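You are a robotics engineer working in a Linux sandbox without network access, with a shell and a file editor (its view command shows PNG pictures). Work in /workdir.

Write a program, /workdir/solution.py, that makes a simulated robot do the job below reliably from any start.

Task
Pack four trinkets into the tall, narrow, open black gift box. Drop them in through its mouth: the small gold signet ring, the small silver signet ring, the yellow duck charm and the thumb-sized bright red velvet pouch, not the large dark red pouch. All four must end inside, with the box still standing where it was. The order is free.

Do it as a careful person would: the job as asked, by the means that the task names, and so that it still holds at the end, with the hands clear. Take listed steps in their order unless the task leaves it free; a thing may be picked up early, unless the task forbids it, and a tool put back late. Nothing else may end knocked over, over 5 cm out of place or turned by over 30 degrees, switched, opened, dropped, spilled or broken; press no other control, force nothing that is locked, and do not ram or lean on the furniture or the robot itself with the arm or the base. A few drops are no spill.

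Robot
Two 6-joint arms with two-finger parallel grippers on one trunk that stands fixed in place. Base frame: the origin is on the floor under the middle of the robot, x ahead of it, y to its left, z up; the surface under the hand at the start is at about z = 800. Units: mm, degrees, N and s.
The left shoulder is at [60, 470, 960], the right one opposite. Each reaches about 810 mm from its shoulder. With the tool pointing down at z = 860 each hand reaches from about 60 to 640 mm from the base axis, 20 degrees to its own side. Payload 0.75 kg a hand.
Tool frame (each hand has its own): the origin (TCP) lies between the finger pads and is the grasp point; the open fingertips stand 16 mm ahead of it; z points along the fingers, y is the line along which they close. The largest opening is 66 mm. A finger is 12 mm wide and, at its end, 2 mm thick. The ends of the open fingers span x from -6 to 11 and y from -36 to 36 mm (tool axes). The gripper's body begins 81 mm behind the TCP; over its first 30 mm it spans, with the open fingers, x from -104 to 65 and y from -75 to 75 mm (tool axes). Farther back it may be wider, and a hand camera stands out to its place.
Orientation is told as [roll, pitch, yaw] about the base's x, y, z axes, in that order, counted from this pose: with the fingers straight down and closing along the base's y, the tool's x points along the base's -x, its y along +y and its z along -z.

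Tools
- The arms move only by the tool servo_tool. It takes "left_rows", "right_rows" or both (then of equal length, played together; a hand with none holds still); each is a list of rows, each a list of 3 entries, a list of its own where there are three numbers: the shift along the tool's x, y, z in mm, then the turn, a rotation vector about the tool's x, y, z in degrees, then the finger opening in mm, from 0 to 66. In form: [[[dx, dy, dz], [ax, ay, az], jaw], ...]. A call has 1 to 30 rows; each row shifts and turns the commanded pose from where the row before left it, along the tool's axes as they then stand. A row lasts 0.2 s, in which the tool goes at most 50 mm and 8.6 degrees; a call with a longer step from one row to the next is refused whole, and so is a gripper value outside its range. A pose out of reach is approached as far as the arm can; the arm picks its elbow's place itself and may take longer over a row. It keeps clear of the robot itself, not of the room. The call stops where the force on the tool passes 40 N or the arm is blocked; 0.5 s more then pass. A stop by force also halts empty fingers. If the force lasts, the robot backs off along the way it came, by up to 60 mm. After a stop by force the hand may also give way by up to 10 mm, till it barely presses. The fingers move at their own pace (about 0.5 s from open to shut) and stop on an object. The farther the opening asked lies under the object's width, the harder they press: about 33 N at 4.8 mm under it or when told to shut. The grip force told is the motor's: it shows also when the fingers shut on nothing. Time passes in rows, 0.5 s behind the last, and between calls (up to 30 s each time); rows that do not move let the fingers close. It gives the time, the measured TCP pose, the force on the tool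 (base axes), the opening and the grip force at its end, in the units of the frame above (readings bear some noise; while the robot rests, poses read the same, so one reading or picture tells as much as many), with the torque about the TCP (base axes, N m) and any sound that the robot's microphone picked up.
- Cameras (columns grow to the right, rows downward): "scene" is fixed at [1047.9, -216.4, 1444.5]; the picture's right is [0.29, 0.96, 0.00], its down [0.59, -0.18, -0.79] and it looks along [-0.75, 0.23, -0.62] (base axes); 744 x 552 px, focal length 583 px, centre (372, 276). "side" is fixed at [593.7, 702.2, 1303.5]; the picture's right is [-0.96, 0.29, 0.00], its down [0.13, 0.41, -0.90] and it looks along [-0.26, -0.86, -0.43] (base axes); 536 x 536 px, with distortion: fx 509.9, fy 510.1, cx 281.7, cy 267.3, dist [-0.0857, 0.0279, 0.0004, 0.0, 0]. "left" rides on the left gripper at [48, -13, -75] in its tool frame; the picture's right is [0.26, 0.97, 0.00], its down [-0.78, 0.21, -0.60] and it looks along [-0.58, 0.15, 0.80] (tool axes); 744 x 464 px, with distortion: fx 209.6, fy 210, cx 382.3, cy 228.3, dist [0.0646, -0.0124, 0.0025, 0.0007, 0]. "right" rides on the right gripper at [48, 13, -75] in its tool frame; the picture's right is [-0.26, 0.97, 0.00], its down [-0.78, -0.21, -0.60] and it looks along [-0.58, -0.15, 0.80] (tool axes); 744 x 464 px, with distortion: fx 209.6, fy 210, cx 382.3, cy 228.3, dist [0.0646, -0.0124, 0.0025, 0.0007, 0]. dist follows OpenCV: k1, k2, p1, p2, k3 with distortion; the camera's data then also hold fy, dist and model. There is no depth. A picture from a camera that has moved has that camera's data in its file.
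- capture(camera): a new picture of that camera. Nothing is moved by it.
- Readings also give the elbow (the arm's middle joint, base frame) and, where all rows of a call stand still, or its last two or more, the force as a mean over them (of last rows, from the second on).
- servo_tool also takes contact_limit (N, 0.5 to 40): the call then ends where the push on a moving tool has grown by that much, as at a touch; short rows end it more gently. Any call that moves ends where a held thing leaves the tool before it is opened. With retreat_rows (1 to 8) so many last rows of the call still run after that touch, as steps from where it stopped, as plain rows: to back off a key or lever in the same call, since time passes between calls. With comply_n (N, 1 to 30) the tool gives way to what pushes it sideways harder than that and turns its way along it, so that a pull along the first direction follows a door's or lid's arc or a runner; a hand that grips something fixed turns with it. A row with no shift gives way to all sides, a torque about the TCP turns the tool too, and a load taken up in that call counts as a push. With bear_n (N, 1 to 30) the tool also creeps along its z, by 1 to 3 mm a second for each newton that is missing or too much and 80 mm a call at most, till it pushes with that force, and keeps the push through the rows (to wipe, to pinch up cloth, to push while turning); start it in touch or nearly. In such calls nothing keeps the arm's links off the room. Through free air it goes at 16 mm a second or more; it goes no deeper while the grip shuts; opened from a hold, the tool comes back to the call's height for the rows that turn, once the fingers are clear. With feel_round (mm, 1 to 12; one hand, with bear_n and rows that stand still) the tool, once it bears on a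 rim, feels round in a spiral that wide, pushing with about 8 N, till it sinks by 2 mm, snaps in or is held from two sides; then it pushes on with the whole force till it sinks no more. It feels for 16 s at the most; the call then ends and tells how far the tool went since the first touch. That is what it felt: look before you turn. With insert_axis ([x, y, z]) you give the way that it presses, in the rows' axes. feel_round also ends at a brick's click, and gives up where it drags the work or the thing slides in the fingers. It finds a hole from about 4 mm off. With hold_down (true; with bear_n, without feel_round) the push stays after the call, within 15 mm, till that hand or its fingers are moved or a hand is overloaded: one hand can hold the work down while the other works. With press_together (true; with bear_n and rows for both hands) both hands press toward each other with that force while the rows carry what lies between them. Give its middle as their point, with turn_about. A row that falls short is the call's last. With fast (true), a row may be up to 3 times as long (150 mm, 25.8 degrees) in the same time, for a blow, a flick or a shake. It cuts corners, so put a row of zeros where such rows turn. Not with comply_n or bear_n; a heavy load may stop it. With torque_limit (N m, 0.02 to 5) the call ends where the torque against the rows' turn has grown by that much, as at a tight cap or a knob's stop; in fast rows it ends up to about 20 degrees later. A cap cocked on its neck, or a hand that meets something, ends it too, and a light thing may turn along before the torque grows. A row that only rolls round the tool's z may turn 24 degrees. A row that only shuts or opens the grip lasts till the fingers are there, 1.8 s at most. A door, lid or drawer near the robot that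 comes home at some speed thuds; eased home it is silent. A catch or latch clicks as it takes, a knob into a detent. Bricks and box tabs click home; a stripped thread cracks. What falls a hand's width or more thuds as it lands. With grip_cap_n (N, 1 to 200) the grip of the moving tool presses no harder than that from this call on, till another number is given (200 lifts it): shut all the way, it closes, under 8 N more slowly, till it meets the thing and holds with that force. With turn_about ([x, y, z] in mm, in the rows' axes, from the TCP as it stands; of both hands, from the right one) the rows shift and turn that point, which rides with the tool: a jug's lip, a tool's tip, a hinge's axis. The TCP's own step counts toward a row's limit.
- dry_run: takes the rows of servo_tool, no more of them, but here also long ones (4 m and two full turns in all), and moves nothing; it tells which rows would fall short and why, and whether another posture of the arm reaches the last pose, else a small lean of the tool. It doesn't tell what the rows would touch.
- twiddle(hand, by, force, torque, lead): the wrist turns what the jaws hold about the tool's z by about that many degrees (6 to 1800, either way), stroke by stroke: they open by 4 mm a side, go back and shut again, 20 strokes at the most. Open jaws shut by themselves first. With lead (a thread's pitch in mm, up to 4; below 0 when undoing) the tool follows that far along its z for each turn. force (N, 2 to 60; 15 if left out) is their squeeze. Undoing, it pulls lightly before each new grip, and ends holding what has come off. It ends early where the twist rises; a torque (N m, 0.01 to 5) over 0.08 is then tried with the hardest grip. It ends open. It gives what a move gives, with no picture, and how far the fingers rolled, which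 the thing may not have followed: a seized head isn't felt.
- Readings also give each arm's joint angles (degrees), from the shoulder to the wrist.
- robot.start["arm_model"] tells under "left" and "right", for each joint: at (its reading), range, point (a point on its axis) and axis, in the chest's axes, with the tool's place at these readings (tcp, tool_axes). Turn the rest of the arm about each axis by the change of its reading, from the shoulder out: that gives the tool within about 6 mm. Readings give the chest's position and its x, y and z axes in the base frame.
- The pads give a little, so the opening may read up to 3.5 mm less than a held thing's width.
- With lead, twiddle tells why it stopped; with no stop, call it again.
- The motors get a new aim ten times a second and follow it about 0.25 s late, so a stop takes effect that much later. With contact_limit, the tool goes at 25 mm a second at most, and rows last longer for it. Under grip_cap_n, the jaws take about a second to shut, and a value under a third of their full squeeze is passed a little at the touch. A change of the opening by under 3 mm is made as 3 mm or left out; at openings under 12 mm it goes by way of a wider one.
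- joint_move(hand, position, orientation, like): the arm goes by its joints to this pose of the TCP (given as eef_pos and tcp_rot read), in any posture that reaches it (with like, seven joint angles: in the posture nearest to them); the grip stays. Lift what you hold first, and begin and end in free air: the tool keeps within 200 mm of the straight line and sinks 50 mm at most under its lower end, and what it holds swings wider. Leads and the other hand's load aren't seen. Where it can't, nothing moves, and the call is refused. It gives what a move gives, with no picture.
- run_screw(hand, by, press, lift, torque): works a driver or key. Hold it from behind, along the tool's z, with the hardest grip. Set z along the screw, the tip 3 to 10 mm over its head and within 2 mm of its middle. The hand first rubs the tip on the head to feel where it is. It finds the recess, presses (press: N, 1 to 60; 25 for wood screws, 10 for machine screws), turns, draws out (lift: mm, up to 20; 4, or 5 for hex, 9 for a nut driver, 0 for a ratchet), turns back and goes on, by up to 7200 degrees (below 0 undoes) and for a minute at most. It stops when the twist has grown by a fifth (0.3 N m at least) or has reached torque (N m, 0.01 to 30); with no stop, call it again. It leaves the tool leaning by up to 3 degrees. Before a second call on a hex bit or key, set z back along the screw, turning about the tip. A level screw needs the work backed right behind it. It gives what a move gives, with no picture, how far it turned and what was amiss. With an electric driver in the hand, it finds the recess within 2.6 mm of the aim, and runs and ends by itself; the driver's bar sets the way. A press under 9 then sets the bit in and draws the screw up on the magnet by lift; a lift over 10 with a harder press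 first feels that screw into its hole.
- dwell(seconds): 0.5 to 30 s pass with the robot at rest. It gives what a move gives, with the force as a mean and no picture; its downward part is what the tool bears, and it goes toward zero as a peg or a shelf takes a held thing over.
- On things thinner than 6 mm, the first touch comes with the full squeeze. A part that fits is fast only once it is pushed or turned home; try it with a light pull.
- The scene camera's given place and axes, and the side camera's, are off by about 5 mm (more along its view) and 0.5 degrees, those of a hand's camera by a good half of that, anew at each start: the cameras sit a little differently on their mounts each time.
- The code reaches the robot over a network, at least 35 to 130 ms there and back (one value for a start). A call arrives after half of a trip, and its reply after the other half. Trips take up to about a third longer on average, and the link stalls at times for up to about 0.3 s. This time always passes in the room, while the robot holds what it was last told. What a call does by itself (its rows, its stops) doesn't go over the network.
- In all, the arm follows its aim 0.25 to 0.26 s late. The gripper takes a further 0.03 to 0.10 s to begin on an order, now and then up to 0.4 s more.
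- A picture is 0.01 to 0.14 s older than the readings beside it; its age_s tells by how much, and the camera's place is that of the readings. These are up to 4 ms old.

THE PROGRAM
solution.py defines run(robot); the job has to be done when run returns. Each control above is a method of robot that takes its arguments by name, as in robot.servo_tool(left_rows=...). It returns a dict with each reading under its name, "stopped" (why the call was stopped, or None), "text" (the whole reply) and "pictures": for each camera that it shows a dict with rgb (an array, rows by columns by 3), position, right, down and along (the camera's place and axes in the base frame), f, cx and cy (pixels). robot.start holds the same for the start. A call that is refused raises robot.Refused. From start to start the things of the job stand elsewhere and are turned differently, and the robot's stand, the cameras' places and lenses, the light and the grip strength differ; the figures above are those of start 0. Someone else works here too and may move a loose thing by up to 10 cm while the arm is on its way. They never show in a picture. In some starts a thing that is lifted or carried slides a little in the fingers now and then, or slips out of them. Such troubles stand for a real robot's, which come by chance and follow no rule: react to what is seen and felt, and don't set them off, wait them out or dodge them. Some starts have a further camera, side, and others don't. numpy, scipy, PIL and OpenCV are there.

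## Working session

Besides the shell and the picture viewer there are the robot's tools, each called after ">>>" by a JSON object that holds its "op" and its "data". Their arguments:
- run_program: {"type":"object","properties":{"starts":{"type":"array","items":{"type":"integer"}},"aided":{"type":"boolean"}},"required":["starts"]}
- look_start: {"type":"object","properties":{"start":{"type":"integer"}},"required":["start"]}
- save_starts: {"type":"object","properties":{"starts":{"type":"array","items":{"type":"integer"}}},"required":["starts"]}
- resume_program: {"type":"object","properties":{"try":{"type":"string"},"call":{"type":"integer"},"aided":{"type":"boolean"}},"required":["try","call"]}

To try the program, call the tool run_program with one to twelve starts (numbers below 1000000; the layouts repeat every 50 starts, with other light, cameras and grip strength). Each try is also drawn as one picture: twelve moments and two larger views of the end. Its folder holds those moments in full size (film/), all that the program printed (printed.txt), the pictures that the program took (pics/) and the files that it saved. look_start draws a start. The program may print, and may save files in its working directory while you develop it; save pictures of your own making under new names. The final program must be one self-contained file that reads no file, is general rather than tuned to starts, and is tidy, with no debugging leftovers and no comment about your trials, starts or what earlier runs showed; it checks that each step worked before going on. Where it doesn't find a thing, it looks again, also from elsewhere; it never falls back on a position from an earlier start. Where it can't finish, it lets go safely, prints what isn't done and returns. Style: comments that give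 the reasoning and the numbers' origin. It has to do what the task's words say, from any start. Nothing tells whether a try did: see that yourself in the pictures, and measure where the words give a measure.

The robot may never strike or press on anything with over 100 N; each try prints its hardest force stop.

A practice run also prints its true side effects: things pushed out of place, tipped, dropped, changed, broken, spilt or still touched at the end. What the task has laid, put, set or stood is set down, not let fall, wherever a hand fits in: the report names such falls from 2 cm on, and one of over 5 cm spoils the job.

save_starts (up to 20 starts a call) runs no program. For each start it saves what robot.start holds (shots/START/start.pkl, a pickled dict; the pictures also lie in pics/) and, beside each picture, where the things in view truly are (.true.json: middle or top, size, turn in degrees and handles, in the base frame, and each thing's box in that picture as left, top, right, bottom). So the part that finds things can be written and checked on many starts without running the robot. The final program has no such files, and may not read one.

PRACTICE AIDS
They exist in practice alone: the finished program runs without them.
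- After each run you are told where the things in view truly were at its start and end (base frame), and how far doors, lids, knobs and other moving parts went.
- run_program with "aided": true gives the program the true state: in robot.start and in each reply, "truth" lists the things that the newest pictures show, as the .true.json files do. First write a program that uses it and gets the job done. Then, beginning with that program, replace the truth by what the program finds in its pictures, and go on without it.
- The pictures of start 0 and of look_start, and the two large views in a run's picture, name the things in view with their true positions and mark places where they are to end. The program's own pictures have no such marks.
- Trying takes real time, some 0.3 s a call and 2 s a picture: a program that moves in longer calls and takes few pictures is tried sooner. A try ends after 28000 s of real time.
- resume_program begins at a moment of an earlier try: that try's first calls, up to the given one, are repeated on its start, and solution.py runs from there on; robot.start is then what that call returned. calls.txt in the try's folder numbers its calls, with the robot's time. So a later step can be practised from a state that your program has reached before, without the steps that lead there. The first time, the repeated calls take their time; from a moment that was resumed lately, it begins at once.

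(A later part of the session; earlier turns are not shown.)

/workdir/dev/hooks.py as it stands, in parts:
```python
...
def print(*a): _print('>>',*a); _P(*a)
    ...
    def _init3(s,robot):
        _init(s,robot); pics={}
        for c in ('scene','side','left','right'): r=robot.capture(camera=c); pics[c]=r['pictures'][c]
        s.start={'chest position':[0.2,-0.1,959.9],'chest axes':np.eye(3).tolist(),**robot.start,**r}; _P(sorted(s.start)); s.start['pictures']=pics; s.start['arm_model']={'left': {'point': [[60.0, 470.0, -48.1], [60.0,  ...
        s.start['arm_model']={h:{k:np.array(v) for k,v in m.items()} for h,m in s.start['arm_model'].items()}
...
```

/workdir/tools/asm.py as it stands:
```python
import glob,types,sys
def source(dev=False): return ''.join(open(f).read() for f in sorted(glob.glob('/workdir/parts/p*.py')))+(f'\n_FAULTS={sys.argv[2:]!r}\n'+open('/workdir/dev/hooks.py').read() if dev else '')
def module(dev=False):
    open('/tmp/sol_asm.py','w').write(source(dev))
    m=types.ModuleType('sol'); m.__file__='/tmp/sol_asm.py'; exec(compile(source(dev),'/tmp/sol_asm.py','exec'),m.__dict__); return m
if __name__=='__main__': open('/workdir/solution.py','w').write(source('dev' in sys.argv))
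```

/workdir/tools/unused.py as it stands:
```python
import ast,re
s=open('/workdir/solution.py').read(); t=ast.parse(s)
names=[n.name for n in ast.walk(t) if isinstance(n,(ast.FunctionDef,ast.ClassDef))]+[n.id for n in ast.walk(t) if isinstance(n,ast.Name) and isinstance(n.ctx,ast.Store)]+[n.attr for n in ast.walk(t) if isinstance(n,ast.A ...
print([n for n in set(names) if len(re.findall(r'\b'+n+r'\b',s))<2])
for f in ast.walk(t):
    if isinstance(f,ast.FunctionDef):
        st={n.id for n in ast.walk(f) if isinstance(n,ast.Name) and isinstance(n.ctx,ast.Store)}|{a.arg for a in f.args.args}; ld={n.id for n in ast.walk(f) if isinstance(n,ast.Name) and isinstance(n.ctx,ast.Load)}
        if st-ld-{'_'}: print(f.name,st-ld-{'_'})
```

View /workdir/runs/023_start276/film.png

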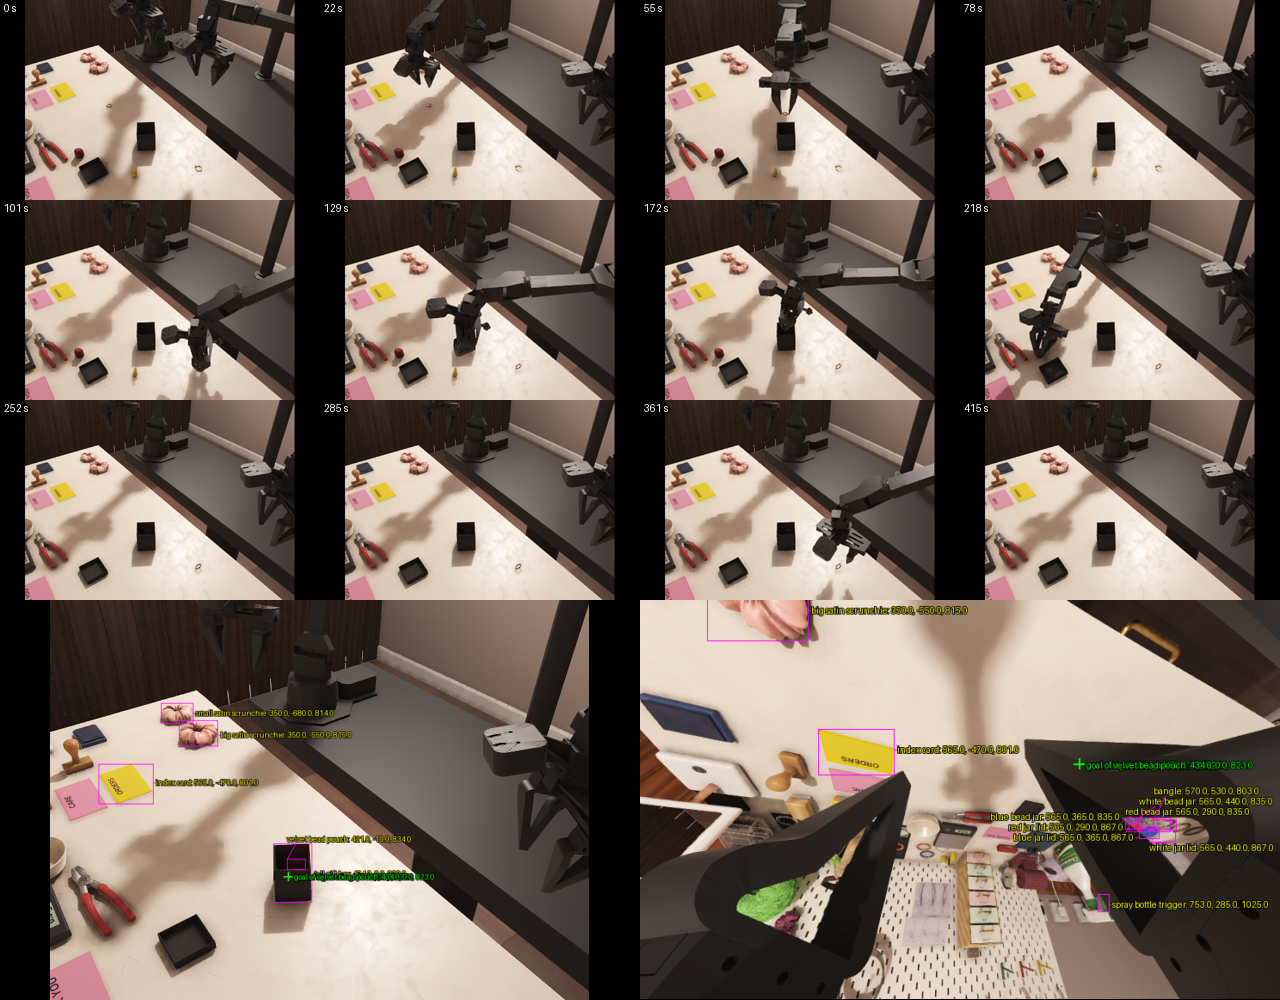

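```bash
cd /workdir; sed -i 's/ _P(sorted(s.start));//' dev/hooks.py; python3 tools/asm.py dev edge yaw-75
```

```text
(no output)
```

>>> {"op": "resume_program", "data": {"try": "020_start276", "call": 142, "aided": true}}

```text
start 276: the program ran to its end; ended at 378 s after 92 calls; force stops 0; side effects: none; picture: runs/024_start276/film.png
truly, at the start (base frame, mm): signet ring middle [359.0, 181.0, 803.0], turned -67.0 degrees; tall gift box middle [434.0, 0.0, 838.0], turned 57.0 degrees; signet ring middle [445.0, -262.0, 803.0], turned 115.0 degrees; duck charm middle [534.0, 87.0, 817.0], turned 33.0 degrees; velvet bead pouch middle [641.0, -83.0, 818.0], turned -64.0 degrees; red jar lid middle [565.0, 290.0, 867.0], turned -90.0 degrees; wide shallow drawer middle [443.0, 11.0, 698.0], slid to 0.0 (shut 0.0, open 360.0); red bead jar middle [565.0, 290.0, 835.0], turned -90.0 degrees; tall gift box lid middle [630.0, 0.0, 808.0], turned -90.0 degrees; blue jar lid middle [565.0, 365.0, 867.0], turned -90.0 degrees
truly, at the end (base frame, mm): tall gift box middle [434.0, 0.0, 838.0], turned 57.0 degrees; velvet bead pouch middle [422.0, -10.0, 835.0], turned -43.0 degrees; blue jar lid middle [565.0, 365.0, 867.0], turned -90.0 degrees; red jar lid middle [565.0, 290.0, 867.0], turned -90.0 degrees; white jar lid middle [565.0, 440.0, 867.0], turned -90.0 degrees; big satin scrunchie middle [350.0, -550.0, 815.0], turned -90.0 degrees; blue bead jar middle [565.0, 365.0, 835.0], turned -90.0 degrees; red bead jar middle [565.0, 290.0, 835.0], turned -90.0 degrees; white bead jar middle [565.0, 440.0, 835.0], turned -90.0 degrees; index card middle [565.0, -470.0, 801.0], turned -90.0 degrees; wing earring card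 middle [399.0, 604.0, 801.0], turned -90.0 degrees; bangle middle [570.0, 530.0, 803.0], turned -90.0 degrees; spray bottle trigger middle [753.0, 285.0, 1025.0], turned to -0.0 degrees (shut 0.0, open 20.0); small satin scrunchie middle [350.0, -680.0, 814.0], turned -90.0 degrees; resin pendant middle [680.0, 345.0, 803.0], turned 0.0 degrees; resin pendant middle [680.0, 290.0, 803.0], turned 0.0 degrees
truly, parts that move: wide shallow drawer slides from 0 (shut) to 360 (open) mm: 0 at the start, 0 to 0 on the way, 0 at the end; spray bottle trigger turns from 0 (shut) to 20 (open) degrees: -0 at the start, -0 to -0 on the way, -0 at the end; embosser lever turns from 0 (shut) to 45 (open) degrees: -0 at the start, -0 to -0 on the way, -0 at the end; tare key slides from 0 (shut) to 2 (open) mm: -0 at the start, -0 to -0 on the way, -0 at the end; right top drawer slides from 0 (shut) to 360 (open) mm: 0 at the start, 0 to 0 on the way, 0 at the end; counter plus key slides from 0 (shut) to 2 (open) mm: -0 at the start, -0 to -0 on the way, -0 at the end; counter zero key slides from 0 (shut) to 2 (open) mm: -0 at the start, -0 to -0 on the way, -0 at the end
All four trinkets are in the box.
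```

```bash
cd /workdir; grep -n "jaw\|plan_grip\|>>" runs/024_start276/trace.txt | cut -c1-160; python3 tools/asm.py dev edge yaw-30
```

```text
47: plan_grip left hoop cost 0.1 yaw -75 lean -1 0.2s
50: plan_grip right hoop cost 11.3 yaw 90 lean 47 0.2s
55: plan_grip left hoop cost 0.1 yaw -75 lean -1 0.2s
75: jaw   68 left 0.0 -> 3.0 17.0 at [365.1 179.4 816.2] t 346.7
90: jaw   80 left 13.0 -> 12.9 0.0 at [436.8  -0.8 891.3] t 367.8
98:>> All four trinkets are in the box.
```

>>> {"op": "resume_program", "data": {"try": "020_start276", "call": 142, "aided": true}}

```text
start 276: the program ran to its end; ended at 378 s after 92 calls; force stops 0; side effects: none; picture: runs/025_start276/film.png
truly, at the start (base frame, mm): signet ring middle [359.0, 181.0, 803.0], turned -67.0 degrees; tall gift box middle [434.0, 0.0, 838.0], turned 57.0 degrees; signet ring middle [445.0, -262.0, 803.0], turned 115.0 degrees; duck charm middle [534.0, 87.0, 817.0], turned 33.0 degrees; velvet bead pouch middle [641.0, -83.0, 818.0], turned -64.0 degrees; red jar lid middle [565.0, 290.0, 867.0], turned -90.0 degrees; wide shallow drawer middle [443.0, 11.0, 698.0], slid to 0.0 (shut 0.0, open 360.0); red bead jar middle [565.0, 290.0, 835.0], turned -90.0 degrees; tall gift box lid middle [630.0, 0.0, 808.0], turned -90.0 degrees; blue jar lid middle [565.0, 365.0, 867.0], turned -90.0 degrees
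truly, at the end (base frame, mm): tall gift box middle [434.0, 0.0, 838.0], turned 57.0 degrees; velvet bead pouch middle [422.0, -10.0, 835.0], turned -42.0 degrees; blue jar lid middle [565.0, 365.0, 867.0], turned -90.0 degrees; red jar lid middle [565.0, 290.0, 867.0], turned -90.0 degrees; white jar lid middle [565.0, 440.0, 867.0], turned -90.0 degrees; big satin scrunchie middle [350.0, -550.0, 815.0], turned -90.0 degrees; blue bead jar middle [565.0, 365.0, 835.0], turned -90.0 degrees; red bead jar middle [565.0, 290.0, 835.0], turned -90.0 degrees; white bead jar middle [565.0, 440.0, 835.0], turned -90.0 degrees; index card middle [565.0, -470.0, 801.0], turned -90.0 degrees; wing earring card middle [399.0, 604.0, 801.0], turned -90.0 degrees; bangle middle [570.0, 530.0, 803.0], turned -90.0 degrees; spray bottle trigger middle [753.0, 285.0, 1025.0], turned to -0.0 degrees (shut 0.0, open 20.0); small satin scrunchie middle [350.0, -680.0, 814.0], turned -90.0 degrees; resin pendant middle [680.0, 345.0, 803.0], turned 0.0 degrees; resin pendant middle [680.0, 290.0, 803.0], turned 0.0 degrees
truly, parts that move: wide shallow drawer slides from 0 (shut) to 360 (open) mm: 0 at the start, 0 to 0 on the way, 0 at the end; spray bottle trigger turns from 0 (shut) to 20 (open) degrees: -0 at the start, -0 to -0 on the way, -0 at the end; embosser lever turns from 0 (shut) to 45 (open) degrees: -0 at the start, -0 to -0 on the way, -0 at the end; tare key slides from 0 (shut) to 2 (open) mm: -0 at the start, -0 to -0 on the way, -0 at the end; counter plus key slides from 0 (shut) to 2 (open) mm: -0 at the start, -0 to -0 on the way, -0 at the end; counter zero key slides from 0 (shut) to 2 (open) mm: -0 at the start, -0 to -0 on the way, -0 at the end
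All four trinkets are in the box.
```

```bash
cd /workdir; grep -n "jaw\|plan_grip\|>>" runs/025_start276/trace.txt | cut -c1-160; python3 - <<'E'
import pickle,glob
# smallest opening ever read with a held thing, and largest with none
lo=[];hi=[]
for f in sorted(glob.glob('runs/0[12]*/trace.txt')):
    for l in open(f):
        if l.startswith(' jaw') and ' 0.0 ->' in l:
            op=float(l.split('->')[1].split()[0]); lo.append((op,f))
lo.sort(); print([(o,f[5:17]) for o,f in lo[:30]])
E
```

```text
47: plan_grip left hoop cost 0.0 yaw -30 lean -1 0.2s
50: plan_grip right hoop cost 57.2 yaw 95 lean 51 0.2s
55: plan_grip left hoop cost 0.0 yaw -30 lean -1 0.2s
75: jaw   68 left 0.0 -> 3.0 16.4 at [366.9 183.  816. ] t 347.0
90: jaw   80 left 13.0 -> 12.9 0.1 at [434.4  -0.1 888. ] t 367.8
98:>> All four trinkets are in the box.
[(0.0, '014_start102'), (0.0, '014_start102'), (0.0, '014_start102'), (0.0, '014_start102'), (0.0, '014_start105'), (0.0, '014_start105'), (0.0, '014_start105'), (0.0, '014_start105'), (0.0, '014_start111'), (0.0, '014_start111'), (0.0, '014_start120'), (0.0, '014_start120'), (0.0, '014_start120'), (0.0, '014_start120'), (0.0, '014_start127'), (0.0, '014_start127'), (0.0, '014_start127'), (0.0, '014_start133'), (0.0, '014_start133'), (0.0, '014_start133'), (0.4, '014_start127'), (0.5, '014_start133'), (0.7, '014_start111'), (0.7, '014_start111'), (3.0, '024_start276'), (3.0, '025_start276'), (4.8, '023_start276'), (14.3, '012_start81/'), (14.3, '012_start89/'), (14.3, '019_start200')]
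```

```bash
cd /workdir; cp -r parts parts_bak4; python3 tools/asm.py dev relay
```

```text
(no output)
```

>>> {"op": "run_program", "data": {"starts": [311,322,333], "aided": true}}

```text
start 311: the program ran to its end; ended at 547 s after 306 calls; force stops 0; side effects: none; picture: runs/026_start311/film.png
truly, at the start (base frame, mm): signet ring middle [400.0, 247.0, 803.0], turned 18.0 degrees; tall gift box middle [420.0, 40.0, 838.0], turned -139.0 degrees; signet ring middle [323.0, -183.0, 803.0], turned 105.0 degrees; duck charm middle [628.0, 208.0, 817.0], turned 81.0 degrees; velvet bead pouch middle [642.0, -58.0, 818.0], turned -39.0 degrees; red jar lid middle [565.0, 340.0, 867.0], turned -90.0 degrees; red bead jar middle [565.0, 340.0, 835.0], turned -90.0 degrees; blue jar lid middle [565.0, 415.0, 867.0], turned -90.0 degrees; wide shallow drawer middle [443.0, 61.0, 698.0], slid to 0.0 (shut 0.0, open 360.0); blue bead jar middle [565.0, 415.0, 835.0], turned -90.0 degrees; tall gift box lid middle [630.0, 50.0, 808.0], turned -90.0 degrees
truly, at the end (base frame, mm): tall gift box middle [420.0, 40.0, 838.0], turned -139.0 degrees; duck charm middle [399.0, 50.0, 811.0], turned 113.0 degrees; velvet bead pouch middle [429.0, 47.0, 828.0], turned 5.0 degrees; red jar lid middle [565.0, 340.0, 867.0], turned -90.0 degrees; big satin scrunchie middle [350.0, -500.0, 815.0], turned -90.0 degrees; blue jar lid middle [565.0, 415.0, 867.0], turned -90.0 degrees; red bead jar middle [565.0, 340.0, 835.0], turned -90.0 degrees; blue bead jar middle [565.0, 415.0, 835.0], turned -90.0 degrees; white jar lid middle [565.0, 490.0, 867.0], turned -90.0 degrees; index card middle [565.0, -420.0, 801.0], turned -90.0 degrees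; white bead jar middle [565.0, 490.0, 835.0], turned -90.0 degrees; spray bottle trigger middle [753.0, 335.0, 1025.0], turned to -0.0 degrees (shut 0.0, open 20.0); wing earring card middle [399.0, 654.0, 801.0], turned -90.0 degrees; index card middle [660.0, -420.0, 801.0], turned -90.0 degrees; bangle middle [570.0, 580.0, 803.0], turned -90.0 degrees; rubber stamp middle [630.0, -540.0, 839.0], turned 0.0 degrees
truly, parts that move: wide shallow drawer slides from 0 (shut) to 360 (open) mm: 0 at the start, 0 to 0 on the way, 0 at the end; spray bottle trigger turns from 0 (shut) to 20 (open) degrees: -0 at the start, -0 to -0 on the way, -0 at the end; tare key slides from 0 (shut) to 2 (open) mm: -0 at the start, -0 to -0 on the way, -0 at the end; embosser lever turns from 0 (shut) to 45 (open) degrees: -0 at the start, -0 to -0 on the way, -0 at the end
All four trinkets are in the box.

start 322: the program ran to its end; ended at 592 s after 346 calls; force stops 0; side effects: none; picture: runs/026_start322/film.png
truly, at the start (base frame, mm): signet ring middle [389.0, 88.0, 803.0], turned 71.0 degrees; tall gift box middle [331.0, -38.0, 838.0], turned 57.0 degrees; signet ring middle [400.0, 13.0, 803.0], turned 63.0 degrees; duck charm middle [568.0, 116.0, 817.0], turned -59.0 degrees; velvet bead pouch middle [526.0, -247.0, 818.0], turned -105.0 degrees; red jar lid middle [515.0, 290.0, 867.0], turned -90.0 degrees; red bead jar middle [515.0, 290.0, 835.0], turned -90.0 degrees; wide shallow drawer middle [393.0, 11.0, 698.0], slid to 0.0 (shut 0.0, open 360.0); blue jar lid middle [515.0, 365.0, 867.0], turned -90.0 degrees; tall gift box lid middle [580.0, 0.0, 808.0], turned -90.0 degrees; pliers middle [658.0, -172.0, 808.0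], turned -82.0 degrees; blue bead jar middle [515.0, 365.0, 835.0], turned -90.0 degrees; white jar lid middle [515.0, 440.0, 867.0], turned -90.0 degrees
truly, at the end (base frame, mm): tall gift box middle [331.0, -38.0, 838.0], turned 57.0 degrees; duck charm middle [336.0, -28.0, 823.0], turned -74.0 degrees; velvet bead pouch middle [333.0, -54.0, 825.0], turned -49.0 degrees; blue jar lid middle [515.0, 365.0, 867.0], turned -90.0 degrees; red jar lid middle [515.0, 290.0, 867.0], turned -90.0 degrees; white jar lid middle [515.0, 440.0, 867.0], turned -90.0 degrees; blue bead jar middle [515.0, 365.0, 835.0], turned -90.0 degrees; red bead jar middle [515.0, 290.0, 835.0], turned -90.0 degrees; white bead jar middle [515.0, 440.0, 835.0], turned -90.0 degrees; big satin scrunchie middle [300.0, -550.0, 815.0], turned -90.0 degrees; index card middle [515.0, -470.0, 801.0], turned -90.0 degrees; spray bottle trigger middle [703.0, 285.0, 1025.0], turned to -0.0 degrees (shut 0.0, open 20.0); bangle middle [520.0, 530.0, 803.0], turned -90.0 degrees; wing earring card middle [349.0, 604.0, 801.0], turned -90.0 degrees; resin pendant middle [630.0, 345.0, 803.0], turned 0.0 degrees; resin pendant middle [630.0, 290.0, 803.0], turned 0.0 degrees
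truly, parts that move: wide shallow drawer slides from 0 (shut) to 360 (open) mm: 0 at the start, 0 to 0 on the way, 0 at the end; spray bottle trigger turns from 0 (shut) to 20 (open) degrees: -0 at the start, -0 to -0 on the way, -0 at the end; embosser lever turns from 0 (shut) to 45 (open) degrees: -0 at the start, -0 to -0 on the way, -0 at the end; tare key slides from 0 (shut) to 2 (open) mm: -0 at the start, -0 to -0 on the way, -0 at the end; counter plus key slides from 0 (shut) to 2 (open) mm: -0 at the start, -0 to -0 on the way, -0 at the end; counter zero key slides from 0 (shut) to 2 (open) mm: -0 at the start, -0 to -0 on the way, -0 at the end
   !! 43 servo_tool stopped in row 5 (left hand): the held thing left the tool; the commanded pose is now the measured one ['stopped in row 5 (left hand): the held thing left the tool; the commanded pose is now the measured one']
Setback: the left arm stopped short: stopped in row 5 (left hand): the held thing left the tool; the commanded pose is now the measured one
Setback: the first ring slipped out of the fingers
Setback: the pouch is gone from its place
All four trinkets are in the box.

start 333: the program ran to its end; ended at 614 s after 362 calls; force stops 0; side effects: none; picture: runs/026_start333/film.png
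truly, at the start (base frame, mm): signet ring middle [317.0, 150.0, 803.0], turned -103.0 degrees; tall gift box middle [417.0, -52.0, 838.0], turned -41.0 degrees; signet ring middle [290.0, -163.0, 803.0], turned 85.0 degrees; duck charm middle [612.0, 154.0, 817.0], turned -40.0 degrees; velvet bead pouch middle [593.0, -187.0, 818.0], turned 149.0 degrees; red jar lid middle [565.0, 290.0, 867.0], turned -90.0 degrees; big satin scrunchie middle [350.0, -550.0, 815.0], turned -90.0 degrees; index card middle [565.0, -470.0, 801.0], turned -90.0 degrees; pliers middle [708.0, -172.0, 808.0], turned -82.0 degrees; red bead jar middle [565.0, 290.0, 835.0], turned -90.0 degrees; tall gift box lid middle [630.0, 0.0, 808.0], turned -90.0 degrees; wide shallow drawer middle [443.0, 11.0, 698.0], slid to 0.0 (shut 0.0, open 360.0); blue jar lid middle [565.0, 365.0, 867.0], turned -90.0 degrees
truly, at the end (base frame, mm): tall gift box middle [415.0, -51.0, 838.0], turned -41.0 degrees; duck charm middle [396.0, -60.0, 808.0], turned -110.0 degrees; velvet bead pouch middle [422.0, -60.0, 827.0], turned -150.0 degrees; blue jar lid middle [565.0, 365.0, 867.0], turned -90.0 degrees; red jar lid middle [565.0, 290.0, 867.0], turned -90.0 degrees; white jar lid middle [565.0, 440.0, 867.0], turned -90.0 degrees; big satin scrunchie middle [350.0, -550.0, 815.0], turned -90.0 degrees; blue bead jar middle [565.0, 365.0, 835.0], turned -90.0 degrees; red bead jar middle [565.0, 290.0, 835.0], turned -90.0 degrees; white bead jar middle [565.0, 440.0, 835.0], turned -90.0 degrees; index card middle [565.0, -470.0, 801.0], turned -90.0 degrees; wing earring card middle [399.0, 604.0, 801.0], turned -90.0 degrees; bangle middle [570.0, 530.0, 803.0], turned -90.0 degrees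; spray bottle trigger middle [753.0, 285.0, 1025.0], turned to -0.0 degrees (shut 0.0, open 20.0); small satin scrunchie middle [350.0, -680.0, 814.0], turned -90.0 degrees; resin pendant middle [680.0, 345.0, 803.0], turned 0.0 degrees
truly, parts that move: wide shallow drawer slides from 0 (shut) to 360 (open) mm: 0 at the start, 0 to 0 on the way, 0 at the end; spray bottle trigger turns from 0 (shut) to 20 (open) degrees: -0 at the start, -0 to -0 on the way, -0 at the end; embosser lever turns from 0 (shut) to 45 (open) degrees: -0 at the start, -0 to -0 on the way, -0 at the end; tare key slides from 0 (shut) to 2 (open) mm: -0 at the start, -0 to -0 on the way, -0 at the end
Setback: the second ring has been moved
All four trinkets are in the box.
```

```bash
cd /workdir; grep -c "set_down\|relay" runs/026_start311/trace.txt; for s in 311 322 333; do grep -c "jaw .* 0.0 ->" runs/026_start$s/trace.txt; done; python3 tools/t_end.py 026 | cut -c1-200; python3 tools/asm.py; grep -c _FAULTS solution.py; awk 'length>118' solution.py; python3 -m pyflakes solution.py 2>&1 | head; python3 tools/unused.py | head; ls runs | sed 's/.*start//' | sort -n | uniq | tr '\n' ' '; md5sum solution.py
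```

```text
0
7
8
8
026_start311 cams 4 seen inside [2, 1, 1] open 22.2 22.4 16.8 21.2 22.0 21.2 21.2 Fmax 30 ['signet@45[360, -57, 814]', 'signet@91[320, 41, 815]', 'signet@97[321, 40, 803]', 'velvet@183[518, -1, 818]',
026_start322 cams 4 seen inside [2, 1, 1] open 22.1 19.8 15.4 22.1 21.1 15.0 24.0 21.8 Fmax 33 ['signet@43[492, 26, 803]', 'signet@82[440, -58, 813]', 'duck c@127[400, 82, 818]', 'velvet@141[613, -265
026_start333 cams 4 seen inside [2, 1, 1] open 20.0 15.1 22.4 20.0 22.4 14.9 19.4 20.0 Fmax 32 ['signet@44[362, 38, 814]', 'signet@50[366, 41, 803]', 'signet@65[303, 226, 803]', 'duck c@113[440, 124, 
0
python3.13: No module named pyflakes
['__getitem__']
share {'self'}
lose {'self'}
rise {'self'}
descend {'self'}
0 1 2 9 10 14 18 26 34 35 40 41 42 43 44 45 46 47 48 49 50 52 53 54 55 56 57 58 59 60 61 62 63 64 65 66 67 68 69 70 71 72 73 74 75 76 77 78 79 80 81 82 83 84 85 86 87 88 89 94 100 102 105 111 114 120 127 129 133 144 194 200 207 212 214 217 218 219 226 231 232 242 243 244 249 264 276 301 302 303 304 305 311 322 333 1001 2003 3006 4009 5012 6014 7018 8021 9025 10028 11034 12038 0537c00fc555bda6dfb48e9cabcf36f1  solution.py
```

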